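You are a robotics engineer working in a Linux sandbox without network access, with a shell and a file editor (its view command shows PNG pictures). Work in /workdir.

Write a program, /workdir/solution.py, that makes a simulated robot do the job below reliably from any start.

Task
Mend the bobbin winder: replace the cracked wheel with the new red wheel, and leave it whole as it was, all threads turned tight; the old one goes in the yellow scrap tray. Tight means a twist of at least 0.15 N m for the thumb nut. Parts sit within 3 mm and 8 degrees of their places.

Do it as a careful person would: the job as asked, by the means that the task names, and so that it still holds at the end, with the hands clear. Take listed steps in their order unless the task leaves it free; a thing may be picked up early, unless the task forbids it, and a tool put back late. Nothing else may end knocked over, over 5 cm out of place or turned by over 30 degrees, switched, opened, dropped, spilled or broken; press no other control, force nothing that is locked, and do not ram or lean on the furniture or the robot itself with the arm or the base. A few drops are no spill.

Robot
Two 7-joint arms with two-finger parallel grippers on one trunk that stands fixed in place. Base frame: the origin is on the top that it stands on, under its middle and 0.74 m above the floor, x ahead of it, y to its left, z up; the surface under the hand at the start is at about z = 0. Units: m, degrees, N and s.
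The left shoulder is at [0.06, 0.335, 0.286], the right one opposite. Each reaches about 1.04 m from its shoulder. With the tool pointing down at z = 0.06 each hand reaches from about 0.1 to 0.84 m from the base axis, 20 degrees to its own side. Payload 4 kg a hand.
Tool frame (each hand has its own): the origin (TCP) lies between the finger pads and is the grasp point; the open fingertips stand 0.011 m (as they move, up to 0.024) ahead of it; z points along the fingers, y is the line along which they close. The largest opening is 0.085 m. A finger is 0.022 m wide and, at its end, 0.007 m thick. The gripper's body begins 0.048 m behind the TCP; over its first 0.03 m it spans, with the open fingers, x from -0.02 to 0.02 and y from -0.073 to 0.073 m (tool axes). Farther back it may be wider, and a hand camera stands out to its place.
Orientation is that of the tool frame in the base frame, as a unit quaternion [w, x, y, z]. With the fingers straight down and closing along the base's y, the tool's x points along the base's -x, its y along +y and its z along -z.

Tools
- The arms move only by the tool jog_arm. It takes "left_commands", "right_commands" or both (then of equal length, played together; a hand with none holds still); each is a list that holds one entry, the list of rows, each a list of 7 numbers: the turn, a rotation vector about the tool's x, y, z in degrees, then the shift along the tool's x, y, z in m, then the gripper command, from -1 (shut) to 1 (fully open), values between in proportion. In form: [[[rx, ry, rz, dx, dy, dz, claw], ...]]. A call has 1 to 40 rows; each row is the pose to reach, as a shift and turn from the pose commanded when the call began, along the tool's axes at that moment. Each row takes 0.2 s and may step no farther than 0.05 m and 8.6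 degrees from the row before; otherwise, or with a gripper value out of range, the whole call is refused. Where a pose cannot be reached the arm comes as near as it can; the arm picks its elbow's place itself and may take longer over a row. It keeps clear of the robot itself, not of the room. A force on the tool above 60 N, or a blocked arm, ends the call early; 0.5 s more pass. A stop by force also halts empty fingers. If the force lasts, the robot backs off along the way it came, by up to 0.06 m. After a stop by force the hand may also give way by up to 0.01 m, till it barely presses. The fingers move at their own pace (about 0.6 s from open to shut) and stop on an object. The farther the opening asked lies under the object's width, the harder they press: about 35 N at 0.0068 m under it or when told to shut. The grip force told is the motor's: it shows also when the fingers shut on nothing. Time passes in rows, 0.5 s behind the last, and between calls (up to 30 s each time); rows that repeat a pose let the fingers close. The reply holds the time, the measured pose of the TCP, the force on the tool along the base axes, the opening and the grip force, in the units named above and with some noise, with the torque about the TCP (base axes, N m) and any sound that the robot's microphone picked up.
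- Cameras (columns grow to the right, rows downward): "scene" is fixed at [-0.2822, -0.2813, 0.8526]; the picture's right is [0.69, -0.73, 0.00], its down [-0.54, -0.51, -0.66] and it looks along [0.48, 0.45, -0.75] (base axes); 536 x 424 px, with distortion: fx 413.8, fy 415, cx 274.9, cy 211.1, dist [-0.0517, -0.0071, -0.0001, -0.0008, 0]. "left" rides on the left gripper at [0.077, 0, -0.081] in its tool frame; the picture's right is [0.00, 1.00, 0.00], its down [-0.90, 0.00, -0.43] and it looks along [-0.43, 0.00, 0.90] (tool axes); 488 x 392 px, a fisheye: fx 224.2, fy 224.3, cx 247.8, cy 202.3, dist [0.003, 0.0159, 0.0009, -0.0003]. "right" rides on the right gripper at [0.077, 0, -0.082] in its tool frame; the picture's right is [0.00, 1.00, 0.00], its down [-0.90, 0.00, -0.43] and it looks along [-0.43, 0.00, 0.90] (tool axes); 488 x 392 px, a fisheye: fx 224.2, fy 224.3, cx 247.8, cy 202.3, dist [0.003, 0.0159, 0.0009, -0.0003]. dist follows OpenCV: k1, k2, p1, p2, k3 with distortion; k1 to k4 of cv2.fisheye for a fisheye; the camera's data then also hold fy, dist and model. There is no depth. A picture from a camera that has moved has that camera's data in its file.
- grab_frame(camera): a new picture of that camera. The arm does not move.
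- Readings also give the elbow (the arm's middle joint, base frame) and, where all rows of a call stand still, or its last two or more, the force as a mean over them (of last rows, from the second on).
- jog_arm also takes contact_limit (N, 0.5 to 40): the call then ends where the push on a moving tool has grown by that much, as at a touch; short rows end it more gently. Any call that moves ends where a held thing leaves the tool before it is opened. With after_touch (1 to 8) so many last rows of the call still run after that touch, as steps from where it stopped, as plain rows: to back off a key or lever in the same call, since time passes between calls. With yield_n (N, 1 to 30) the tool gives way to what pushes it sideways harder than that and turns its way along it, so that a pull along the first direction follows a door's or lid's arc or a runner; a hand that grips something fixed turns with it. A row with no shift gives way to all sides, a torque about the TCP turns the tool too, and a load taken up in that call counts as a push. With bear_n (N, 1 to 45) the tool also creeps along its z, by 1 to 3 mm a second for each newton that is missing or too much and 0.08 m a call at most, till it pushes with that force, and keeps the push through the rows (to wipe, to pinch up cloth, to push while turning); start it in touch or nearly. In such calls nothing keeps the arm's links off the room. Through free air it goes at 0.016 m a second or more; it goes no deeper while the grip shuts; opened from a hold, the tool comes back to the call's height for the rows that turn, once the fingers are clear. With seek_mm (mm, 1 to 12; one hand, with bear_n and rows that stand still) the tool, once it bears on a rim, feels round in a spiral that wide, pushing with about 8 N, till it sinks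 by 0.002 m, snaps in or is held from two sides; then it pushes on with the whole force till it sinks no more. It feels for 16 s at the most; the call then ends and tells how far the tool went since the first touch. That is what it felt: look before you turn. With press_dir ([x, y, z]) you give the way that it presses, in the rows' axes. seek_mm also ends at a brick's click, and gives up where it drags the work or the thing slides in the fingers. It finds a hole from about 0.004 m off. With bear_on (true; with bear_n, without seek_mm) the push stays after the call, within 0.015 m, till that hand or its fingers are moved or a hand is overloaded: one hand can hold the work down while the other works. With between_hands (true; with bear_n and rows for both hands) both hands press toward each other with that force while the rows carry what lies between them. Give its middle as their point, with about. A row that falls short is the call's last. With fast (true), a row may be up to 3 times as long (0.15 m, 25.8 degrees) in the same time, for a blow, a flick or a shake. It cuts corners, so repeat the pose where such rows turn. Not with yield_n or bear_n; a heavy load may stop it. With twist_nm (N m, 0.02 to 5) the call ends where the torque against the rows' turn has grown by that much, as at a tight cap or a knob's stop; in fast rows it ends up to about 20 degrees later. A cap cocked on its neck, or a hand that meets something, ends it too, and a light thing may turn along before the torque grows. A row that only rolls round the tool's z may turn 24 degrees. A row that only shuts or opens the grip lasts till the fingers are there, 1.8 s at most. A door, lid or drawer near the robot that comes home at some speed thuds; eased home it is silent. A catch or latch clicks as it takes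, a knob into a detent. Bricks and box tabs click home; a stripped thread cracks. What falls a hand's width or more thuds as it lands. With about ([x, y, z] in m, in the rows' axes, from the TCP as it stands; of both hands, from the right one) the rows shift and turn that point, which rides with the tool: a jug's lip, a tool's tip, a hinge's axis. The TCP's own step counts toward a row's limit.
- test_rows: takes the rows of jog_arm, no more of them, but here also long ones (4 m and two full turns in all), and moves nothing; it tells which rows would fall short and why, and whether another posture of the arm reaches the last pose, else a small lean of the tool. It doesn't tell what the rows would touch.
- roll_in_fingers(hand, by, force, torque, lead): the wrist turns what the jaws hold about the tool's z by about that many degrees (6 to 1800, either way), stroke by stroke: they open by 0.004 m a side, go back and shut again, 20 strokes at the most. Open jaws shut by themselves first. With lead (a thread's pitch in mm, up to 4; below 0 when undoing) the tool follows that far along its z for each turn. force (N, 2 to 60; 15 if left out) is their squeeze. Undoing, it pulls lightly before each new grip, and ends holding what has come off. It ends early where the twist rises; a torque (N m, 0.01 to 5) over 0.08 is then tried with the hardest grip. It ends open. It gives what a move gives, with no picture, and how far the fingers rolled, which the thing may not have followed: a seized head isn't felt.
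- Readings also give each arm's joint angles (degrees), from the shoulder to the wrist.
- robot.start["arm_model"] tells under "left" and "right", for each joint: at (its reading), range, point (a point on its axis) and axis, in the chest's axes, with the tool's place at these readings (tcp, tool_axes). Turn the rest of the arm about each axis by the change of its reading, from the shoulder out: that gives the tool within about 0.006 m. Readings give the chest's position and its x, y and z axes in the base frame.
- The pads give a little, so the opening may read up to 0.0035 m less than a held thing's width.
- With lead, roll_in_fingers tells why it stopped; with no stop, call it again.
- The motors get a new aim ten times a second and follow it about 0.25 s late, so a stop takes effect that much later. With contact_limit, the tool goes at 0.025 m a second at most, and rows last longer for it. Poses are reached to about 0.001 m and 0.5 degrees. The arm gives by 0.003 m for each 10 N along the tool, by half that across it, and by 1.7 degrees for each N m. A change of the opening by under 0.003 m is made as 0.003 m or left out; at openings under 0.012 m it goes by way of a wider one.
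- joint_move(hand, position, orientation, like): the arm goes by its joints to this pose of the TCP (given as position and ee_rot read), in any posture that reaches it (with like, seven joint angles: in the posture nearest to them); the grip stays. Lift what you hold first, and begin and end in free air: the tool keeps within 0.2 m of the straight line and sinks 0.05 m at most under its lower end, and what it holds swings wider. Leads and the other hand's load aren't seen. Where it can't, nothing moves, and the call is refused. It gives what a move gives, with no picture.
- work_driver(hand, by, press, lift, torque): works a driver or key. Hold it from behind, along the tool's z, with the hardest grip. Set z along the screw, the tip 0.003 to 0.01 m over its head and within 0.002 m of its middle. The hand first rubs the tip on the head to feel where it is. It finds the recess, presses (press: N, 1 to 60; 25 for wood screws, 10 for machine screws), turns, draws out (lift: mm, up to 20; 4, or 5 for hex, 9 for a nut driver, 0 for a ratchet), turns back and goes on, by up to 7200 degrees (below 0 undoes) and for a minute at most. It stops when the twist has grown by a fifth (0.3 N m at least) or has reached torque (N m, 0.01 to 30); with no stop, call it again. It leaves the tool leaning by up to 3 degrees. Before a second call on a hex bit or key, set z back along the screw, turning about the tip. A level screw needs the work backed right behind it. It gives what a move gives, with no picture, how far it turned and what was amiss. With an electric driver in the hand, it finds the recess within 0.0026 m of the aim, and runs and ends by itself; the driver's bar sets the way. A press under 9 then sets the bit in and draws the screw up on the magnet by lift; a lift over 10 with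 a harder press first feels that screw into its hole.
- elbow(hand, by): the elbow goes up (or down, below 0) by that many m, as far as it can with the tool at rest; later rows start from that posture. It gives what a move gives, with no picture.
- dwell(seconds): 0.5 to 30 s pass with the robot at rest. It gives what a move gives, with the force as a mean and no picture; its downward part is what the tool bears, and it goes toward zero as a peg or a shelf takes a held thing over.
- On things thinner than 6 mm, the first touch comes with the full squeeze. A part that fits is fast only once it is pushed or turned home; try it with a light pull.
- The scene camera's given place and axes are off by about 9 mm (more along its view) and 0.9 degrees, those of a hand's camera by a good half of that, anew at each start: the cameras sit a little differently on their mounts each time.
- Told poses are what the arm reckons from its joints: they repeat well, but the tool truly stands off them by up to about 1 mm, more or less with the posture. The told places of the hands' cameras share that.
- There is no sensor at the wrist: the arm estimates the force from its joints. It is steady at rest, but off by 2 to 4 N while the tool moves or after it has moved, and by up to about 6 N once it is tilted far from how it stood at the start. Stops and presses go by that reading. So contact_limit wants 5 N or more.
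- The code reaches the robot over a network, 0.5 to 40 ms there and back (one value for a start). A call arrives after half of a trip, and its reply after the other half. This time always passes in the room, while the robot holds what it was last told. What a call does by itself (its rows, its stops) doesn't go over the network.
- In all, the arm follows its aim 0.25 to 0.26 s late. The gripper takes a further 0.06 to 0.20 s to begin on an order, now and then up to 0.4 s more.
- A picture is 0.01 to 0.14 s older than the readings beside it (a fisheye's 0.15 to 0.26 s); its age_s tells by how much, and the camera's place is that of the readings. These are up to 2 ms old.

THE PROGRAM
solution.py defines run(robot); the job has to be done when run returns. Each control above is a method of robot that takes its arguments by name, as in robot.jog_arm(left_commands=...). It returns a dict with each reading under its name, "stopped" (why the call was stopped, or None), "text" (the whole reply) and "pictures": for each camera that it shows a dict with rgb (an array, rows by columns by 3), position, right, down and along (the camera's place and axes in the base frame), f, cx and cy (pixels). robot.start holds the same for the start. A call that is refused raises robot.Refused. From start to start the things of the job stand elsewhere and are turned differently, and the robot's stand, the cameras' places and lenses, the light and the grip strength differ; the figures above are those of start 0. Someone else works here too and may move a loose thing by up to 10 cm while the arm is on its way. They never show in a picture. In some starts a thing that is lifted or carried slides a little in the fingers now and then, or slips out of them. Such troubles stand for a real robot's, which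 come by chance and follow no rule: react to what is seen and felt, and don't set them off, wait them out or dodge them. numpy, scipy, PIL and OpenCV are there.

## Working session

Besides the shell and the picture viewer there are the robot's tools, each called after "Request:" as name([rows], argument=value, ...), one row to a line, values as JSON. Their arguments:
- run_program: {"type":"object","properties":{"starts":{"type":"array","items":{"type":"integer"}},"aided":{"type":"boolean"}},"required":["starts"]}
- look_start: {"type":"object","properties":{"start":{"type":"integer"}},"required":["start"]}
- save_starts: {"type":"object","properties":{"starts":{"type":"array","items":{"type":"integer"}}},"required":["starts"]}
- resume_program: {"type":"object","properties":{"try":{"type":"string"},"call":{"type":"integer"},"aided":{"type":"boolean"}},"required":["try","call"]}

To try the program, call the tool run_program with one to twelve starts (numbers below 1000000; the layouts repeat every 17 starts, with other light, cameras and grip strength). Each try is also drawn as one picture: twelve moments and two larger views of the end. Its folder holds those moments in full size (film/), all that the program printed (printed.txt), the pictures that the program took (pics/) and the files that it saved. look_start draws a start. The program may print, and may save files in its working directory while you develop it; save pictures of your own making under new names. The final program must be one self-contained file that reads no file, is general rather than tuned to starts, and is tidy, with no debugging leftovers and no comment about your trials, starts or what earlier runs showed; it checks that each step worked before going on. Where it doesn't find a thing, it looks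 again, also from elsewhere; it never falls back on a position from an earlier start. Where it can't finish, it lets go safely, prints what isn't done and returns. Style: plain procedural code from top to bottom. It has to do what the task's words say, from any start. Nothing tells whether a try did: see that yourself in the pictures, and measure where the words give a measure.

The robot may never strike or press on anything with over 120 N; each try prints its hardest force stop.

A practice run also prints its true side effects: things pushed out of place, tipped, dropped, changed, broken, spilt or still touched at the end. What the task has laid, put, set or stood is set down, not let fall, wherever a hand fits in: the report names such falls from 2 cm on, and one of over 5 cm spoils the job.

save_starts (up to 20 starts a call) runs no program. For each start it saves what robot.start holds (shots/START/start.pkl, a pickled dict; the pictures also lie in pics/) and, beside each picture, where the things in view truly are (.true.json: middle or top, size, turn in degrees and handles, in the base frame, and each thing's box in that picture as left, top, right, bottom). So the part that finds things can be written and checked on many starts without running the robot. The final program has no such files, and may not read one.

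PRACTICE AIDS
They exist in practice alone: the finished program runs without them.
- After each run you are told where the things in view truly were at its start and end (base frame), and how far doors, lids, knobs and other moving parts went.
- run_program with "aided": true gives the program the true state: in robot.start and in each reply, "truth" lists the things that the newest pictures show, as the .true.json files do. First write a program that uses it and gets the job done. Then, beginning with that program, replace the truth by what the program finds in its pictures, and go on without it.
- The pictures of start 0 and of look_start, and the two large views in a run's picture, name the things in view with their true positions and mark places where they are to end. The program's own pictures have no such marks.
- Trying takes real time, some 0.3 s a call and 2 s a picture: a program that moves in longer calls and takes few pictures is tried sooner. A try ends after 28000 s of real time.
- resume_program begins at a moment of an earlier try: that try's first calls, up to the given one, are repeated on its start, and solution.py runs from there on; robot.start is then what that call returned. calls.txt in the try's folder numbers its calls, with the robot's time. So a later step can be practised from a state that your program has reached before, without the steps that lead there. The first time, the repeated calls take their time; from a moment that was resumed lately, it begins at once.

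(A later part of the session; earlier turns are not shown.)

```bash
cd /workdir && cat src/s1_head.py && cat src/s3_motion.py
```

```text
"""Mend the bobbin winder: strip it, swap the cracked wheel for the red one, and rebuild it.

Lengths are in metres and angles in degrees, in the base frame. The place of a thing is
(x, y, z of its underside, yaw). The pose of a hand is (x, y, z of the TCP, yaw, pitch): yaw is
the heading of the tool's x axis, and with pitch 0 the fingers point straight down.
"""
from types import SimpleNamespace

import cv2
import numpy as np
from scipy.optimize import least_squares
from scipy.sparse.csgraph import dijkstra
from scipy.spatial.distance import cdist
from scipy.spatial.transform import Rotation


# ---------------------------------------------------------------- the parts

def part(shape, seen, width, height, seat=None, engages=0.0, length=0.0, grip=0, facets=15, turns=0,
         metal=False, tipped=()):
    """A part's template and the score at which it counts as seen; its width in the jaws and its
    height; its seat (along the winder, height) and how far it slides onto its pin there; the yaw
    of its grip against the winder's, and the angle to the next grip; and how far round its yaw
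    has to be looked for."""
    half = width / 2
    rim = oblong(length / 2, half, 0, 9, 2) if length else circle(half, 0, 8)
    around = oblong(length / 2 + 0.01, half + 0.012, 0, 9, 1) if length else circle(1.3 * half + 0.008, 0)
    face = lambda colour: [(circle(0.6 * half, height, 8), colour, 0.3)] if metal else []
    return SimpleNamespace(
        shape=shape, seen=seen, on_heap=with_colours(shape, face(PALE), seen + 0.1 + 0.25 * metal),
        on_table=with_colours(shape, [(around, WOOD, 0.3), *face(GREY)], seen + 0.38 + 0.2 * metal),
        lump=template([(circle(half, half), 1)], [(circle(0.4 * half, half, 8), WOOD, -0.6), (around, WOOD, 0.6)]),
        rim=rim[:, :3], width=width, height=height, seat=seat, engages=engages, length=length,
        grip=grip, facets=facets, turns=turns, tipped=tipped)


PARTS = {
    "bobbin": part(BOBBIN, 0.3, 0.020, 0.012, (0.043, 0.044), 0.013, metal=True, tipped=BOBBIN_TIPPED),
    "crank": part(CRANK, 0.6, 0.040, 0.032, (-0.029, 0.044), 0.010, grip=90, facets=60, turns=180,
                  tipped=CRANK_TIPPED),
    "first nut": part(NUT, 0.3, 0.026, 0.015, (-0.090, 0.043), 0.009, metal=True, tipped=NUT_TIPPED),
    "second nut": part(NUT, 0.3, 0.026, 0.015, (0.090, 0.043), 0.009, metal=True, tipped=NUT_TIPPED),
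    "cover": part(COVER, 0.45, 0.044, 0.009, (0.0, 0.034), 0.023, length=0.208, facets=180, turns=180),
    "cracked wheel": part(OLD_WHEEL, 0.45, 0.034, 0.012, (0.016, 0.014), 0.012, tipped=OLD_WHEEL_TIPPED),
    "red wheel": part(NEW_WHEEL, 0.6, 0.034, 0.012, (0.016, 0.014), 0.012, tipped=NEW_WHEEL_TIPPED)}
THINGS = {**PARTS, "tray": part(TRAY, 0.55, 0.09, 0.025, length=0.11, turns=90)}
NUTS = ("first nut", "second nut")
CRANK_IN_JAWS = 0.0406
TRAY_FLOOR = 0.004
THREAD_PITCH = 0.001
THREAD_LENGTH = 0.006


class Setback(Exception):
    """A step has gone wrong and may be tried again."""


class Stuck(Exception):
    """The job cannot go on."""


# ---------------------------------------------------------------- room to move

SHOULDERS = {"left": np.array([0.06, 0.333, 0.286]), "right": np.array([0.06, -0.333, 0.286])}
UPPER_ARM, FOREARM, WRIST_TO_TCP = 0.42, 0.314, 0.31
CAMERA_AT = np.array([0.077, 0, -0.081])
WIDE_OPEN = 0.085
HIGH = 0.37
BENCH_HALVES = (0.59, 0.455)
MAP_CORNER, MAP_CELL, MAP_SIZE = np.array([-0.2, -0.7]), 0.004, (225, 350)


def block(place, x, y, half_x, half_y, rounding, top):
    """An upright box with rounded corners that stands on the table."""
    return [*placed(place, [[x, y, 0]])[0, :2], place[3], half_x, half_y, rounding, place[2] + top]


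def blocks_of(name, place):
    if name == "winder":
        pins = [(-0.09, 0.008, 0.034), (0.09, 0.008, 0.034), (-0.09, 0.003, 0.052), (0.09, 0.003, 0.052),
                (-0.029, 0.028, 0.026), (-0.029, 0.005, 0.054), (0.016, 0.003, 0.026),
                (0.043, 0.009, 0.026), (0.043, 0.003, 0.057)]
        return [block(place, 0, 0, 0.11, 0.035, 0, 0.012), block(place, 0, 0, 0.129, 0.009, 0, 0.006),
                *[block(place, u, 0, 0, 0, radius, top) for u, radius, top in pins]]
    if name == "tray":
        return [block(place, 0, 0, 0.055, 0.045, 0, TRAY_FLOOR),
                *[block(place, s * 0.0535, 0, 0.0015, 0.045, 0, 0.025) for s in (-1, 1)],
                *[block(place, 0, s * 0.0435, 0.055, 0.0015, 0, 0.025) for s in (-1, 1)]]
    if name == "leaflet":
        return [block(place, 0, (0.2 + front) / 2, 0.215, (0.2 - front) / 2, 0, min(0.27, 1.73 * front + 0.03))
                for front in np.arange(0, 0.15, 0.02)]
    thing = PARTS[name]
    if thing.length:
        return [block(place, 0, 0, thing.length / 2, thing.width / 2, 0, thing.height)]
    return [block(place, 0, 0, 0, 0, thing.width / 2, thing.height)]


def walls(job):
    """The arms keep to the stretch of bench round the winder, as walls may lie beyond it."""
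    winder = job.places.get("winder")
    sides = [(s * (BENCH_HALVES[0] + 1), 0) for s in (-1, 1)] + [(0, s * (BENCH_HALVES[1] + 1)) for s in (-1, 1)]
    return [block(winder, x, y, 1, 1, 0, 1) for x, y in sides if winder is not None]


def obstacles(job, skip=()):
    """The robot's own columns and all that is known. The hands keep high until the winder is found."""
    mast = [[0, 0, 0, 0, 0, 0.05, 0.1], [-0.02, -0.005, 0, 0.06, 0, 0.03, 0.9]]
    columns = [[*shoulder[:2], 0, 0, 0, 0.055, 0.7] for shoulder in SHOULDERS.values()]
    things = [row for name, place in job.places.items() if name not in skip for row in blocks_of(name, place)]
    return np.array(mast + columns + (walls(job) + things or [[0, 0, 0, 2, 2, 0, 0.29]]))


def beside(points, blocks):
    """Level distance of each point from each block; below zero inside."""
    points, blocks = np.float32(points), np.float32(blocks)
    x, y = points[..., None, 0] - blocks[:, 0], points[..., None, 1] - blocks[:, 1]
    c, s = heading(blocks[:, 2]).T
    u, v = abs(c * x + s * y) - blocks[:, 3], abs(c * y - s * x) - blocks[:, 4]
    return outside_corner(u, v) - blocks[:, 5]


def outside_corner(u, v):
    """Signed distance from the quarter plane where u and v are below zero."""
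    return np.sqrt(np.maximum(u, 0) ** 2 + np.maximum(v, 0) ** 2) + np.minimum(np.maximum(u, v), 0)


def surface_under(points, blocks, within=0.0):
    return np.max((beside(points, blocks) < within) * blocks[:, 6], axis=-1)


def bare_room(job, points):
    """How far each point is from anything that did not look like bare table at first."""
    cells = np.clip(np.round((points[..., :2] - MAP_CORNER) / MAP_CELL).astype(int), 0, np.array(MAP_SIZE) - 1)
    return job.bare[cells[..., 0], cells[..., 1]]


def tool_axes(poses):
    (cy, sy), (cp, sp) = np.moveaxis(heading(poses[..., 3]), -1, 0), np.moveaxis(heading(poses[..., 4]), -1, 0)
    x, z = np.stack([cp * cy, cp * sy, sp], -1), np.stack([sp * cy, sp * sy, -cp], -1)
    return np.stack([x, np.cross(z, x), z], -1)


def tips_ahead(opening):
    return np.interp(opening, [0.026, 0.044, 0.06, WIDE_OPEN], [0.0242, 0.0224, 0.0195, 0.0112])


def hand_balls(arm, opening):
    """The hand and its load as balls (x, y, z, radius) in the tool frame."""
    half, tip = opening / 2, tips_ahead(opening)
    finger = [(0.007, half + 0.004, tip - 0.004, 0.004), (-0.007, half + 0.004, tip - 0.004, 0.004),
              (0, half + 0.005, tip - 0.02, 0.011), (0, half + 0.012, tip - 0.045, 0.018),
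              (0, 0.046, -0.065, 0.028)]
    balls = [(x, s * y, z, radius) for x, y, z, radius in finger for s in (-1, 1)]
    balls += [(0.08, 0, -0.09, 0.028)] + [(0, 0, z, 0.047) for z in (-0.11, -0.17, -0.24, -0.31)]
    if arm.load:
        rim = placed([0.0, 0, -arm.load.droop, arm.load.turn], PARTS[arm.load.name].rim) * [1, -1, -1]
        balls += [(*point, 0) for point in rim + arm.load.offset]
    return np.array(balls)


def gaps(poses, balls, blocks):
    """How far the hand is from each block at each of the poses."""
    balls, blocks, rows = np.float32(balls), np.float32(blocks), []
    for batch in batches(np.float32(poses), 100):
        points = batch[:, None, :3] + balls[:, :3] @ tool_axes(batch).transpose(0, 2, 1)
        rows.append((outside_corner(beside(points, blocks), points[..., 2:] - blocks[:, 6]) - balls[:, 3:]).min(axis=1))
    return np.vstack(rows)


def clearance(poses, balls, blocks):
    return gaps(poses, balls, blocks).min(axis=1)


def wrists(arm, poses):
    return poses[..., :3] - WRIST_TO_TCP * tool_axes(poses)[..., 2] - arm.shoulder


def wrist_turn(arm, poses):
    """The hand's yaw against the line from its shoulder: about the angle of the last joint."""
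    return wrap(poses[..., 3] - bearing(wrists(arm, poses)))


def unwound(arm, poses):
    """The poses with yaws between which the wrist can turn without passing its stop."""
    poses = np.array(poses)
    poses[:, 3] = bearing(wrists(arm, poses)) + wrist_turn(arm, poses)
    return poses


def in_reach(job, arm, poses):
    """Whether the arm can take the poses without leaning backward, with its elbow up and off the
    walls, and with its wrist clear of the other shoulder."""
    wrist = wrists(arm, poses)
    span = np.linalg.norm(wrist, axis=-1)
    bend = np.arccos(np.clip((UPPER_ARM ** 2 + span ** 2 - FOREARM ** 2) / (2 * UPPER_ARM * span), -1, 1))
    rise = np.arcsin(wrist[..., 2:] / span[..., None]) + bend[..., None]
    elbow = UPPER_ARM * np.concatenate([np.cos(rise) * heading(bearing(wrist)), np.sin(rise)], -1)
    wrist_bend = np.sum((wrist - elbow) * tool_axes(poses)[..., 2], axis=-1) / FOREARM
    elbow_room = beside(arm.shoulder + elbow, np.reshape(walls(job), (-1, 7))).min(axis=-1, initial=1)
    wrist_room = np.hypot(wrist[..., 0], wrist[..., 1] + 2 * arm.shoulder[1])
    return ((span > 0.25) & (span < 0.722) & (rise[..., 0] < np.radians(88)) & (elbow_room > 0.11)
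            & (wrist_room > 0.121) & (wrist_bend > np.cos(np.radians(112))) & (abs(wrist_turn(arm, poses)) < 160))


# ---------------------------------------------------------------- moving a hand

def make_arm(robot, name):
    arm = SimpleNamespace(robot=robot, name=name, shoulder=SHOULDERS[name], opening=WIDE_OPEN,
                          load=None, mount=np.zeros(6), calibrated=False, trail=[])
    take_reading(arm, robot.start, 1)
    return arm


def take_reading(arm, reply, trust):
    """Note the measured pose, and draw the reckoned commanded pose that much toward it."""
    w, x, y, z = reply[arm.name + "_ee_rot"]
    arm.position, arm.rotation = np.array(reply[arm.name + "_position"]), Rotation.from_quat([x, y, z, w])
    arm.width, arm.elbow = reply[arm.name + "_gripper_width"], np.array(reply[arm.name + "_elbow"])
    if trust == 1:
        arm.aim = arm.position, arm.rotation
    elif trust:
        shift, turn = arm.position - arm.aim[0], (arm.rotation * arm.aim[1].inv()).as_rotvec()
        trust = 1 if np.linalg.norm(shift) > 0.0018 or np.linalg.norm(turn) > 0.02 else trust
        arm.aim = arm.aim[0] + trust * shift, Rotation.from_rotvec(trust * turn) * arm.aim[1]


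def pose_of(position, rotation):
    axes = rotation.as_matrix()
    return np.array([*position, bearing(axes[:, 1]) + 90, np.degrees(np.arcsin(axes[2, 0]))])


def measured(arm):
    return pose_of(arm.position, arm.rotation)


def raised(pose, by):
    return pose + np.array([0, 0, by, 0, 0])


def at_height(pose, z):
    return np.array([pose[0], pose[1], z, pose[3], pose[4]])


def path(arm, corners, step=0.03, turn=8.0):
    """The poses of rows that run through the corners."""
    corners, poses = unwound(arm, corners), []
    for start, end in zip(corners, corners[1:]):
        change = end - start
        count = np.ceil(max(np.linalg.norm(change[:3]) / step, np.linalg.norm(change[3:]) / turn, 1e-6))
        poses += [start + change * (i + 1) / count for i in range(int(count))]
    return np.array(poses)


def rows_for(arm, poses, opening):
    position, rotation = arm.aim
    turns = (rotation.inv() * Rotation.from_matrix(tool_axes(poses))).as_rotvec(degrees=True)
    shifts = rotation.inv().apply(poses[:, :3] - position)
    return np.column_stack([turns, shifts, np.full(len(poses), 2 * opening / WIDE_OPEN - 1)]).tolist()


def jog(arm, rows, trust, **options):
    reply = arm.robot.jog_arm(**{arm.name + "_commands": [rows]}, **options)
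    position, rotation = arm.aim
    arm.aim = position + rotation.apply(rows[-1][3:6]), rotation * Rotation.from_rotvec(rows[-1][:3], degrees=True)
    cut_short = reply["stopped"] or "out of reach" in reply["text"] or "bear_n" in options
    take_reading(arm, reply, 1 if cut_short else trust)
    return reply["stopped"]


def still_rows(arm, count):
    return [[0.0] * 6 + [2 * arm.opening / WIDE_OPEN - 1]] * count


def follow(job, arm, poses, opening=None, free=True, **options):
    """Set the grip, then run through the poses. Tells why the arm stopped early, if it did."""
    lead, stopped = 0, None
    if opening is not None and opening != arm.opening:
        arm.opening, lead = opening, 1
    while (len(poses) or lead) and not stopped:
        batch, poses = poses[:40 - lead], poses[40 - lead:]
        rows = still_rows(arm, lead) + (rows_for(arm, batch, arm.opening) if len(batch) else [])
        stopped, lead = jog(arm, rows, 0.4 if free else 0, **options), 0
        check_load(job, arm)
    return stopped


def astray(job, name, what):
    """Note that a thing may now lie anywhere near its last place, and give the setback for it."""
    job.threaded.pop(name, None)
    job.seated.discard(name)
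    job.lost.add(name)
    return Setback(f"the {name} {what}")


def check_load(job, arm):
    if arm.load and arm.width < PARTS[arm.load.name].width - 0.006:
        name, place = arm.load.name, load_place(arm)
        place[2] = min(place[2], surface_under(place, obstacles(job)))
        job.places[name], arm.load = place, None
        raise astray(job, name, "slipped out of the fingers")


def load_place(arm):
    return np.array([*(arm.position + arm.rotation.apply(arm.load.offset)), measured(arm)[3] + arm.load.turn])


def grip(job, arm, opening):
    follow(job, arm, [], opening, free=False)


def move(job, arm, corners, opening=None, step=0.03):
    """Go through the corners in free air, with a short rest at each."""
    poses = path(arm, [pose_of(*arm.aim), *np.repeat(corners, 2, axis=0)], step)
    if follow(job, arm, poses, opening) or np.linalg.norm(arm.position - corners[-1][:3]) > 0.008:
        raise Setback(f"the {arm.name} hand did not get where it was sent")


def feel(job, arm, corner, end, limit, slow=0.0015):
    """Go to the corner and, slowly, on to the end, but stop at a touch. Tells if it touched."""
    poses = np.vstack([path(arm, [pose_of(*arm.aim), corner], 0.005), path(arm, [corner, end], slow)])
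    return bool(follow(job, arm, poses, free=False, contact_limit=limit))


def raise_elbow(job, arm):
    """The elbow creeps sideways as the wrist turns, toward whatever stands beside the bench."""
    sideways = heading(bearing(wrists(arm, measured(arm))) + 90)
    if abs((arm.elbow - arm.shoulder)[:2] @ sideways) > 0.06:
        take_reading(arm, arm.robot.elbow(hand=arm.name, by=0.3), 0.4)
        check_load(job, arm)


def rise(job, arm, z):
    """Go straight up to a height, as far as the arm can."""
    here = pose_of(*arm.aim)
    follow(job, arm, path(arm, [here, at_height(here, max(here[2], z))], 0.012))


# ---------------------------------------------------------------- finding the way

def scatter(job, ends, count):
    """Random poses about the way between two poses."""
    shares = np.clip(job.chance.uniform(-0.3, 1.3, (count, 4)), 0, 1)[:, [0, 0, 1, 2, 3]]
    spread = job.chance.choice([0, 0.3, 1], (count, 3))[:, [0, 0, 1, 2, 2]] * [0.11, 0.11, 0.12, 70, 0]
    strays = spread * job.chance.normal(size=(count, 5))
    strays[:, 2] = abs(strays[:, 2])
    return ends[0] + shares * (ends[1] - ends[0]) + strays


def find_route(job, arm, goal, opening, count):
    """The corners of the cheapest clear way to the goal, or None. They are chosen from so many
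    random poses and from the corners of the hand's earlier ways.

    A way costs more where room is scarce and where a load is carried high or off the bare table.
    """
    balls, blocks = hand_balls(arm, opening), obstacles(job)
    ends = unwound(arm, [pose_of(*arm.aim), goal])
    least = np.minimum(0.005, gaps(ends, balls, blocks).min(axis=0) - 0.002)
    vias = unwound(arm, np.vstack([scatter(job, ends, count), *arm.trail[-count // 3:]]))
    nodes = np.vstack([ends, vias[in_reach(job, arm, vias) & (clearance(vias, balls, blocks) > 0.005)]])
    scaled = nodes * [1, 1, 1, 0.0016, 0.005]
    lengths = cdist(scaled, scaled)
    linked = np.argsort(np.argsort(lengths, axis=1), axis=1) < 12
    linked[:2] = True
    starts, stops = np.nonzero(np.triu(linked | linked.T, 1))
    counts = (lengths[starts, stops] / 0.012).astype(int) + 1
    legs = np.repeat(np.arange(len(counts)), counts)
    shares = np.concatenate([(np.arange(n) + 0.5) / n for n in counts])
    poses = nodes[starts[legs]] + shares[:, None] * (nodes[stops] - nodes[starts])[legs]
    rooms = gaps(poses, balls, blocks)
    room = rooms.min(axis=1)
    tolls = 1 + 3 * ramp(room, 0.03, 0.012) + 30 * ramp(room, 0.012, 0.004) + 300 * ~in_reach(job, arm, poses)
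    if arm.load:
        open_table = np.minimum(beside(poses, blocks).min(axis=1), bare_room(job, poses))
        tolls += poses[:, 2] / 0.04 + 6 * ramp(open_table, 0.04, 0.01)
    tolls[np.any(rooms < least, axis=1)] = np.inf
    costs = np.full(lengths.shape, np.inf)
    costs[starts, stops] = (lengths[starts, stops] + 1e-6) * np.bincount(legs, tolls) / counts + 0.08
    total, onward = dijkstra(costs, directed=False, indices=1, return_predecessors=True)
    if total[0] > 25:
        return None
    route = [onward[0]]
    while route[-1] != 1:
        route.append(onward[route[-1]])
    return nodes[route]


def robot_agrees(arm, corners):
    poses = path(arm, [pose_of(*arm.aim), *corners], 0.2, 45)
    reply = arm.robot.test_rows(**{arm.name + "_commands": [rows_for(arm, poses, arm.opening)]})
    return "every row is in reach" in reply["text"]


def travel(job, arm, goal, opening=WIDE_OPEN, lift=0.0):
    """Go to `lift` over the goal, if there is a way there and on down. Tells whether there was."""
    for count in (150, 450):
        corners = find_route(job, arm, raised(goal, lift), arm.width if arm.load else opening, count)
        if corners is not None and robot_agrees(arm, [*corners, goal]):
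            route = np.vstack([pose_of(*arm.aim), corners])
            arm.trail += list(corners[:-1])
            for corner in path(arm, route, np.inf, 25 if abs(route[:, 4]).max() > 20 else 65):
                move(job, arm, [corner], *((None, 0.022) if arm.load else (opening, 0.035)))
                raise_elbow(job, arm)
            return True
    return False


def ranked(job, arm, poses, costs, opening, lift, skip=(), least=0.0):
    """Those of the poses that have room and are in reach, the best first. After setbacks the
    order is shuffled a little, so that another try takes another way."""
    turns = wrist_turn(arm, poses)
    costs = costs + (turns / 130) ** 2 + abs(poses[:, 4]) / 15 * (1 + 0.5 * np.sin(np.radians(turns)) ** 2)
    usable = np.flatnonzero(in_reach(job, arm, poses) & in_reach(job, arm, raised(poses, lift)))
    usable = usable[np.argsort(costs[usable])[:6000]]
    poses, costs = poses[usable], costs[usable]
    balls, blocks = hand_balls(arm, opening), obstacles(job, skip)
    room, body_room = clearance(poses, balls, blocks), clearance(poses, balls[balls[:, 3] > 0.015], blocks)
    costs += 2 * ramp(room, 0.004, -0.002) - 60 * np.minimum(room, 0.012) - 40 * np.minimum(body_room, 0.03)
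    costs += 0.3 * max(0, job.setbacks - 1) * job.chance.random(len(costs))
    return poses[room >= least][np.argsort(costs[room >= least])]


def approach(job, arm, poses, costs, opening, lift, skip=(), least=0.0):
    """Go to `lift` over the best of the poses that there is a way to. Gives that pose, or None."""
    poses = ranked(job, arm, poses, costs, opening, lift, skip, least)
    for spacing in np.linspace(0.03, 0.1, 12):
        if not len(poses):
            break
        best = poses[0]
        if travel(job, arm, best, opening, lift):
            return best
        poses = poses[(np.hypot(*(poses[:, :2] - best[:2]).T) > spacing) | (poses[:, 4] != best[4])
                      | (abs(wrap(poses[:, 3] - best[3])) > 20)]
    return None


def go_home(job, arm):
    if not travel(job, arm, arm.home):
        raise Setback(f"there is no clear way back for the {arm.name} hand")


def use(job, arm):
    """Only one hand at a time is over the table."""
    if job.active is not arm:
        go_home(job, job.active)
        job.active = arm
```

```bash
cd /workdir && sed -n 1,420p src/s4_job.py
```

```text
# ---------------------------------------------------------------- getting to know the table

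OUTLOOKS = [(0.27, 0.15), (0.38, 0.03), (0.2, 0.08)]
ALL_YAWS = np.arange(0, 360, 15)


def look(arm):
    return make_view(arm.robot.grab_frame(camera=arm.name)["pictures"][arm.name], arm.mount)


def look_round(job, arm, outlook):
    """Three pictures from high over the table, across from the arm's shoulder."""
    side = -np.sign(arm.shoulder[1])
    spot = np.array([outlook[0], side * outlook[1]])
    views = []
    for turn in (80, 0, -80):
        travel(job, arm, np.array([*spot, HIGH, bearing(spot - arm.shoulder[:2]) + side * turn, 0]))
        views.append(look(arm))
    return views


def look_at(job, arm, place, way):
    """A picture of a place from close by and a little to one side, as far as the arm gets there."""
    ticks = np.arange(-0.28, 0.29, 0.04)
    poses = grid(place[0] + ticks, place[1] + ticks, [0.13, 0.16, 0.19], ALL_YAWS[::2], [-25, 0, 25])
    axes = tool_axes(poses)
    cameras = poses[:, :3] + axes @ CAMERA_AT
    x, y, z = np.einsum("ij,ijk->ki", [*place[:2], 0] - cameras, axes)
    misplaced = np.linalg.norm(cameras - [*(place[:2] + 0.08 * heading(way)), 0.23], axis=1)
    costs = 30 * misplaced + 10 * np.arctan2(x, z) ** 2 + 3 * np.arctan2(y, z) ** 2
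    approach(job, arm, poses, costs, WIDE_OPEN, 0, least=0.015)
    return look(arm)


def survey(job):
    """Find the winder and the leaflet that stands near it."""
    for outlook in OUTLOOKS:
        views = look_round(job, job.worker, outlook)
        winder, score = locate(views, WINDER, (0.3, 0, 0, 0), (0.3, 0.6, 0, 180), 0.018)
        if score > 1.33:
            leaflet, score = locate(views, LEAFLET, winder, (0.4, 0.4, 0, 90), 0.03)
            job.places["winder"] = winder
            if score > 0.6:
                job.places["leaflet"] = leaflet
            return views
    raise Stuck("the winder was not found")


def seat_of(winder, name):
    along, z = PARTS[name].seat
    return np.array([*placed(winder, [[along, 0, z]])[0], winder[3]])


def fit_mount(views, winder):
    """The hand camera's error and the winder's place that best explain where its parts show."""
    fit = np.array([0, 0, 0, 0, 0, 0, winder[0], winder[1], np.radians(winder[3])])
    winder_of = lambda fit: np.array([fit[6], fit[7], 0, np.degrees(fit[8])])

    def misfit(fit):
        misses = []
        for view, name, ray in sightings:
            position, axes = remounted(*view.told, fit[:6])
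            seat, ray = seat_of(winder_of(fit), name), axes @ ray
            drop = seat[2] + 0.012 - position[2]
            misses.append((position + ray * drop / ray[2])[:2] - seat[:2])
        return np.concatenate([*misses, fit[:6] * [0.02, 0.02, 0.01, 0.01, 0.01, 0.01]])

    for reach in (0.004, 0.004, 0.002):
        sightings = []
        for view in views:
            view.position, view.axes = remounted(*view.told, fit[:6])
            seen = winder_of(fit)
            if not fit[:6].any():
                seen = locate([view], WINDER, seen, (0.03, 0.03, 0.03, 5), 0.006)[0]
            for name in ("bobbin", "crank", *NUTS):
                place, score = locate([view], PARTS[name].shape, seat_of(seen, name), (reach, reach, 0, 0), 0.002)
                if score > PARTS[name].seen:
                    sightings.append((view, name, (place[:3] + [0, 0, 0.012] - view.position) @ view.axes))
        result = least_squares(misfit, fit, loss="cauchy", f_scale=0.0005)
        fit = result.x
    if np.sum(np.hypot(*result.fun[:-6].reshape(-1, 2).T) < 0.0008) < 8:
        raise Setback("the winder's parts were not seen well enough")
    return fit[:6], winder_of(fit)


def calibrate(job):
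    """Look at the winder from close by, with the wrist turned every way."""
    arm, winder = job.worker, job.places["winder"]
    lengthwise = winder[3] + 180 * (abs(wrist_turn(arm, np.array([*winder, 0]))) > 90)
    side = np.sign(wrist_turn(arm, measured(arm))) or 1
    views = []
    for along, turn in ((-0.05, 90 * side), (0.05, 90 * side), (0, 0), (0.02, -90 * side)):
        changes = np.arange(-60, 61, 15)
        poses = np.array([[*placed(winder, [[along, 0, 0.125]])[0], lengthwise + turn + change, 0]
                          for change in changes])
        if approach(job, arm, poses, abs(changes) / 15, WIDE_OPEN, 0, least=0.005) is not None:
            views.append(look(arm))
    if len(views) < 3:
        raise Setback("the hand could not get over the winder")
    either_way = [locate(views, WINDER, winder + [0, 0, 0, flip], (0.024, 0.024, 0.018, 5), 0.008) for flip in (0, 180)]
    arm.mount, job.places["winder"] = fit_mount(views, best_of(either_way)[0])
    arm.calibrated = True


def map_bare_table(views):
    """For each cell of the table's plane, how far it is to the nearest that is not bare wood."""
    cells = grid(range(MAP_SIZE[0]), range(MAP_SIZE[1])) * MAP_CELL + MAP_CORNER
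    cells = np.pad(cells, ((0, 0), (0, 1))).reshape(*MAP_SIZE, 3)
    wood = [cv2.medianBlur(sample(view, view.colours[WOOD], cells), 3) > 0.5 for view in views]
    return MAP_CELL * cv2.distanceTransform(np.uint8(np.any(wood, axis=0)), cv2.DIST_L2, 5)


# ---------------------------------------------------------------- keeping track of loose things

def search_table(job, views, name, around, reach, tipped=None):
    """The best sighting of a thing on the table near a place, and by how much it counts as seen."""
    thing, blocks = THINGS[name], obstacles(job, [name] if name in PARTS else THINGS)
    shape = tipped or thing.on_table
    place, score = locate(views, shape, (*around[:2], 0, 0), (reach, reach, 0, 180 if tipped else thing.turns),
                          thing.width / 5, lambda places: beside(places, blocks).min(axis=1) > 0.3 * thing.width)
    return place, score - shape.seen


def search_heaps(job, views, name, around, reach):
    """Likewise for a part that lies on or against another thing, without taking that for it."""
    thing = PARTS[name]
    discs = [] if thing.length else [other for other in job.places if other in PARTS and other not in (name, "cover")]
    blocks = obstacles(job, [name, "leaflet", *(set(discs) - job.seated)])
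    blocks = blocks[(blocks[:, 6] < 0.1) & (beside(around, blocks) < 1.5 * reach + thing.shape.radius)]
    blocks = np.vstack([blocks, [9, 9, 0, 0, 0, 0, 0]])
    others = np.reshape([job.places[other][:2] for other in discs], (-1, 2))

    def supported(places):
        points = placed(places, np.vstack([0.5 * thing.rim, thing.rim]))
        lowest = surface_under(points[:, :len(thing.rim)], blocks).min(axis=1)
        highest = surface_under(points, blocks, 0.011).max(axis=1)
        return ((highest > 0) & (places[:, 2] > lowest - 0.004) & (places[:, 2] < highest + 0.004)
                & (cdist(places[:, :2], others).min(axis=1, initial=1) > 0.016))

    place, score = locate(views, thing.on_heap, (*around[:2], 0.03, 0), (reach, reach, 0.03, thing.turns),
                          thing.width / 5, supported)
    place[2] = max(0, place[2])
    return place, score - thing.on_heap.seen


def search_all(job, views, name, around):
    """The best sighting of a thing however it lies: its place, its margin and its tilt."""
    sightings = [(*search_table(job, views, name, around, 0.15), 0)]
    sightings += [(*search_table(job, views, name, around, 0.15, shape), shape.tilt) for shape in THINGS[name].tipped]
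    place, margin, tilt = best_of(sightings)
    if name in PARTS:
        heap = search_heaps(job, views, name, *((place, 0.015) if margin > 0.08 else (around, 0.13)))
        place, margin, tilt = best_of([*sightings, (*heap, 0)])
    upside_down = name in NUTS and not tilt and margin > 0.15 and rate_all(views, COLLAR, place[None], 0)[0] > 0.21
    return place, margin, 180 if upside_down else tilt


def search_far(job, views, name):
    """Where on the whole table a thing seems to be; one that has rolled shows as a lump on what was bare."""
    last, blocks = job.places[name], obstacles(job, [name])
    place, margin = search_table(job, views, name, last, 0.45)
    if margin < 0.1 and THINGS[name].tipped:
        new = lambda places: np.minimum(bare_room(job, places), beside(places, blocks).min(axis=1)) > 0.01
        lump, score = locate(views, THINGS[name].lump, (*last[:2], 0, 0), (0.45, 0.45, 0, 0), 0.005, new)
        place, margin = best_of([(place, margin), (lump, score - 0.9)])
    return place if margin > -0.05 else last


def hunt(job, name):
    """Look for a thing from all round its last place, then from high over the whole table. The
    more setbacks there have been, the better a sighting has to be to end the search."""
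    if not job.active.load:
        use(job, job.worker)
    arm, views, best = job.active, [], (job.places[name], -1.0, 0)
    for outlook in (None, None, *OUTLOOKS):
        views = look_round(job, arm, outlook) if outlook else views
        around = search_far(job, views, name) if views else job.places[name]
        views = [look_at(job, arm, around, way) for way in job.chance.uniform(0, 120) + np.array([0, 120, 240])]
        best = best_of([best, search_all(job, views, name, around)])
        if best[1] > min(0.2, 0.08 + 0.03 * job.setbacks):
            break
    if best[1] < -0.1:
        raise Stuck(f"the {name} was not found")
    job.places[name], _, job.tilts[name] = best


def find(job, arm, name):
    """Look for a thing from over its last place, to make sure that it is still there."""
    last = job.places[name]
    place, margin = search_table(job, [look(arm)], name, last, 0.03)
    turned = wrap(2 * (place[3] - last[3])) / 2 if name == "cover" else 0
    if margin <= 0 or abs(turned) > 8 or apart(place, last) > (0.01 if arm.calibrated and name in PARTS else 0.018):
        raise astray(job, name, "is not where it was")
    if arm.calibrated:
        job.places[name] = np.array([*place[:3], last[3] + turned]) if THINGS[name].length else place


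def sight(view, name, place, reach):
    """The best sighting of a part very near a place and at its height, and its margin."""
    thing = PARTS[name]
    turn = thing.turns and np.degrees(reach / thing.shape.radius)
    place, score = locate([view], thing.shape, place, (reach, reach, 0, turn), 0.002)
    return place, score - thing.seen


def flat_on_jaws(thing, turn):
    """The nearest turn at which a part's flats lie against the fingers."""
    return thing.grip + thing.facets * round((turn - thing.grip) / thing.facets)


def crank_turn(seen, opening):
    """The crank's rim is six-sided, so the opening tells its skew, and a picture only which way."""
    flat, widened = flat_on_jaws(PARTS["crank"], seen), opening / CRANK_IN_JAWS
    skew = 30 - np.degrees(np.arccos(min(1, widened * np.cos(np.radians(30)))))
    return flat + np.sign(seen - flat) * max(0, skew)


def check_hold(arm):
    """Measure in a picture where the load sits between the fingers."""
    view, load, thing = look(arm), arm.load, PARTS[arm.load.name]
    upright = arm.rotation.as_matrix() * [1, -1, -1]
    view.position, view.axes = (view.position - arm.position) @ upright, upright.T @ view.axes
    guess = np.array([*(load.offset * [1, -1, -1]), load.turn])
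    turn = 2 if thing.length else thing.turns and 15
    place, score = locate([view], thing.shape, guess, (0.009, 0.0005, 0, turn), 0.001)
    lower, lower_score = locate([view], thing.shape, guess - [0, 0, 0.003, 0], (0.009, 0.0005, 0.003, turn), 0.0015)
    if lower_score > score + 0.06:
        place, score = lower, lower_score
    if score > 0.6 * thing.seen:
        load.offset = place[:3] * [1, -1, -1]
        load.turn = crank_turn(place[3], arm.width) if load.name == "crank" else place[3]


# ---------------------------------------------------------------- picking up and setting down

ALL_PITCHES = (0, -8, 8, -16, 16, -24, 24, -32, 32)
PITCH_RANGE = (-32, 50)
TIP_GAP = 0.0025
PIN_GAP, CARRY_LIFT, SEAT_LIFT, LOOK_LIFT = 0.013, 0.03, 0.05, 0.064


def grip_poses(place, width, yaws, pitches, shifts=(0,)):
    """Poses with the fingertips just over the underside of a part, shifted off its middle."""
    poses = grid([place[0]], [place[1]], [place[2] + TIP_GAP], yaws, pitches, shifts)
    poses, shifts, lean = poses[:, :5], poses[:, 5], np.sin(np.radians(poses[:, 4]))
    poses[:, :2] += (shifts + 0.008 * lean)[:, None] * heading(poses[:, 3])
    poses[:, 2] += 0.009 * abs(lean)
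    poses[:, :3] -= tips_ahead(width) * tool_axes(poses)[..., 2]
    return poses


def carrying(load, places, yaws, pitches):
    """Poses that bring a load to each of the places."""
    poses = np.array([[*place[:3], yaw, pitch] for place in places for yaw in yaws for pitch in pitches])
    poses[:, :3] -= tool_axes(poses) @ load.offset
    return poses


def righting_pitch(poses, place, tilt):
    """The pitch to which a hand has to swing so that a tipped part falls flat out of its fingers."""
    return poses[..., 4] + (tilt - 30) * (1 if tilt == 180 else np.cos(np.radians(poses[..., 3] - place[3])))


def approach_grip(job, arm, name, pitches, opening):
    """Go over the best grip on a part. Gives its pose, or None."""
    thing, place, tilt = PARTS[name], job.places[name], job.tilts.get(name, 0)
    shares, facets = np.array([0, -0.2, 0.2, -0.4, 0.4]), thing.facets
    if name in job.seated:
        pitches, shares = [0], shares[:1]
    if 0 < tilt < 180 or (name in job.seated and name not in NUTS):
        facets = 180
    yaws = place[3] - (0 if tilt else job.turns[name]) + np.arange(0, 360, facets)
    poses = grip_poses(place, thing.width, yaws, ALL_PITCHES if tilt else pitches, shares * thing.shape.radius)
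    costs = 2 * np.resize(abs(shares), len(poses))
    if tilt:
        wanted = righting_pitch(poses, place, tilt)
        swing = np.clip(wanted, *PITCH_RANGE)
        costs += (swing / 30) ** 2 + abs(wanted - swing) / 6
    elif thing.turns and name not in job.seated:
        costs += abs(wrap(poses[:, 3] - yaws[0])) / 30
    return approach(job, arm, poses, costs, opening, SEAT_LIFT if name in job.seated else LOOK_LIFT, [name], -0.002)


def close_on(job, arm, name, pose, opening):
    """Feel down round a part and grip it."""
    move(job, arm, [raised(pose, 0.025)])
    for _ in range(2):
        if arm.position[2] > pose[2] + 0.003:
            feel(job, arm, at_height(pose, min(arm.position[2], pose[2] + 0.003)), pose, 8)
    if pose[2] + 0.003 < arm.position[2] < pose[2] + 0.006:
        move(job, arm, [raised(measured(arm), 0.001)])
    if arm.position[2] < pose[2] + 0.007:
        grip(job, arm, 0)
    if arm.opening or not -0.004 < arm.width - PARTS[name].width < (0.009 if job.tilts.get(name) else 0.004):
        grip(job, arm, opening)
        if name in job.threaded:
            raise Setback(f"the fingers did not close on the {name}")
        raise astray(job, name, "was not between the fingers")


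def pick(job, arm, name, pitches):
    """Take a part up, unscrewing it if need be. Tells False if this hand cannot get at it."""
    use(job, arm)
    thing, planned = PARTS[name], job.places[name]
    opening = thing.width + (0.012 if name in job.threaded else 0.016 if arm.calibrated else 0.02)
    pose = approach_grip(job, arm, name, pitches, opening)
    if pose is None:
        return False
    if name not in job.seated | job.lost:
        find(job, arm, name)
    place = job.places[name]
    pose[:2] += place[:2] - planned[:2]
    pose[3] += place[3] - planned[3] if thing.length else 0
    close_on(job, arm, name, pose, opening)
    if name in job.threaded:
        unscrew(job, arm, name, pose)
    else:
        hold(job, arm, name, place, pose[4])
        pull_free(job, arm, place, opening)
    lift = CARRY_LIFT + arm.load.droop
    if name in job.seated:
        job.seated.remove(name)
        job.turns[name], lift = arm.load.turn, thing.engages + PIN_GAP
    move(job, arm, [at_height(pose_of(*arm.aim), pose[2] + lift)], step=0.012)
    return True


def hold(job, arm, name, place, pitch):
    """Note that the hand now has the part that was at the place, centred by the jaws. A part that
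    lay tipped, or on or against another, sits askew: it has to be set down and taken afresh."""
    thing, tilt = PARTS[name], job.tilts.pop(name, 0)
    del job.places[name]
    turn = flat_on_jaws(thing, wrap(place[3] - measured(arm)[3]))
    heaped = place[2] > 0.002 or beside(placed(place, thing.rim), obstacles(job)).min() < 0.002
    askew = name in job.lost and (heaped or tilt > 0)
    point, droop = place[:3], 0.005 + askew * (0.005 + thing.length / 10)
    if tilt:
        point, droop = point + [0, 0, thing.width / 2 * np.sin(np.radians(tilt))], thing.width / 2 + 0.01
        pitch = np.clip(righting_pitch(measured(arm), place, tilt), *PITCH_RANGE)
    offset = arm.rotation.inv().apply(point - arm.position) * [1, 0, 1]
    arm.load = SimpleNamespace(name=name, offset=offset, turn=turn, pitch=pitch, askew=askew, droop=droop)
    job.lost.discard(name)


def pull_free(job, arm, place, opening):
    """Ease a part off its pin, if it may be on one."""
    name, here = arm.load.name, measured(arm)
    if name in job.seated or arm.load.askew:
        if feel(job, arm, here, raised(here, PARTS[name].engages + 0.003), 16, 0.003):
            feel(job, arm, here, here, 8)
            let_go(job, arm, opening, place)
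            raise Setback(f"the {name} did not come off") if name in job.seated else astray(job, name, "is caught")


def let_go(job, arm, opening, place):
    job.places[arm.load.name], arm.load = place, None
    grip(job, arm, opening)


def take(job, name, ways):
    """Pick a part up in the first of the ways (arm, pitches) that can. Tells whether one could."""
    if name in job.lost:
        hunt(job, name)
    return any(pick(job, arm, name, pitches) for arm, pitches in ways)


def set_down(job, arm, pose, floor, play):
    """Lower the load at the pose until it rests on something, and let go of it."""
    name, leeway = arm.load.name, arm.load.droop + 0.004
    for _ in range(3):
        touched = feel(job, arm, at_height(pose, min(arm.position[2], pose[2] + leeway)), raised(pose, -0.008), 6)
        if arm.position[2] < pose[2] + leeway:
            break
    place = load_place(arm)
    if not touched or arm.position[2] > pose[2] + leeway:
        job.taken += blocks_of(name, place)
        raise Setback(f"there was no footing for the {name}")
    place[2] = floor
    let_go(job, arm, PARTS[name].width + play, place)
    move(job, arm, [raised(pose, SEAT_LIFT)], step=0.015)


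def lean_needed(job, arm, places, pitches):
    """The least of the pitches with which a hand can grip at each place, with reach to spare."""
    outward, pitches = bearing(places[:, :2] - arm.shoulder[:2]), np.array(pitches)[:, None]
    poses = np.zeros((2, len(pitches), len(places), 5))
    poses[..., :2] = places[:, :2] + np.array([-0.01, 0.01])[:, None, None, None] * heading(outward)
    poses[..., 2], poses[..., 3], poses[..., 4] = 0.026, outward, pitches
    reached = (in_reach(job, arm, poses) & in_reach(job, arm, raised(poses, LOOK_LIFT))).all(axis=0)
    return np.where(reached, abs(pitches), np.inf).min(axis=0)


def parking_poses(job, arm, load, taker):
    """Poses that set a load on bare table in the taker's reach, and their costs. The working hand
    wants it near its seat, and the helping hand near the tray."""
    thing, winder = PARTS[load.name], job.places["winder"]
    ticks = np.arange(-0.36, 0.361, 0.015)
    places = grid(winder[0] + ticks, winder[1] + ticks, [0], winder[3] + ALL_YAWS)
    leans = lean_needed(job, taker, places, [0] if taker is job.worker else ALL_PITCHES[:7])
    usable = np.isfinite(leans) & (bare_room(job, places) > thing.width / 2 + 0.015)
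    places, leans, rims = places[usable], leans[usable], placed(places[usable], thing.rim)
    kept = [row for name, rows in job.reserved.items() if name != load.name for row in rows]
    blocks = np.vstack([obstacles(job), *job.taken, *kept])
    room = np.minimum(bare_room(job, rims), beside(rims, blocks).min(axis=-1)).min(axis=-1)
    poses = np.column_stack([places - [0, 0, 0, load.turn], np.full(len(places), load.pitch)])
    poses[:, :3] -= tool_axes(poses) @ load.offset
    near = job.seats[load.name] if taker is job.worker else job.places["tray"]
    turns = abs(wrist_turn(arm, poses) - wrist_turn(arm, measured(arm)))
    costs = (8 * np.hypot(*(places[:, :2] - near[:2]).T) - 60 * np.minimum(room, 0.032) + leans / 30
             + 20 * np.maximum(0, 0.03 - places[:, 0]) + turns / 300)
    return poses[room > 0.015], costs[room > 0.015]


def reserve(job, name, taker):
    """Keep the best spot for a part free of the parts that come off before it."""
    load = SimpleNamespace(name=name, offset=np.array([0, 0, 0.025]), turn=0, pitch=0)
    poses, costs = parking_poses(job, job.worker, load, taker)
    for pose in ranked(job, job.worker, poses, costs, PARTS[name].width + 0.016, LOOK_LIFT, least=0.008)[:1]:
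        job.reserved[name] = blocks_of(name, np.array([*pose[:2], 0, pose[3]]))
```

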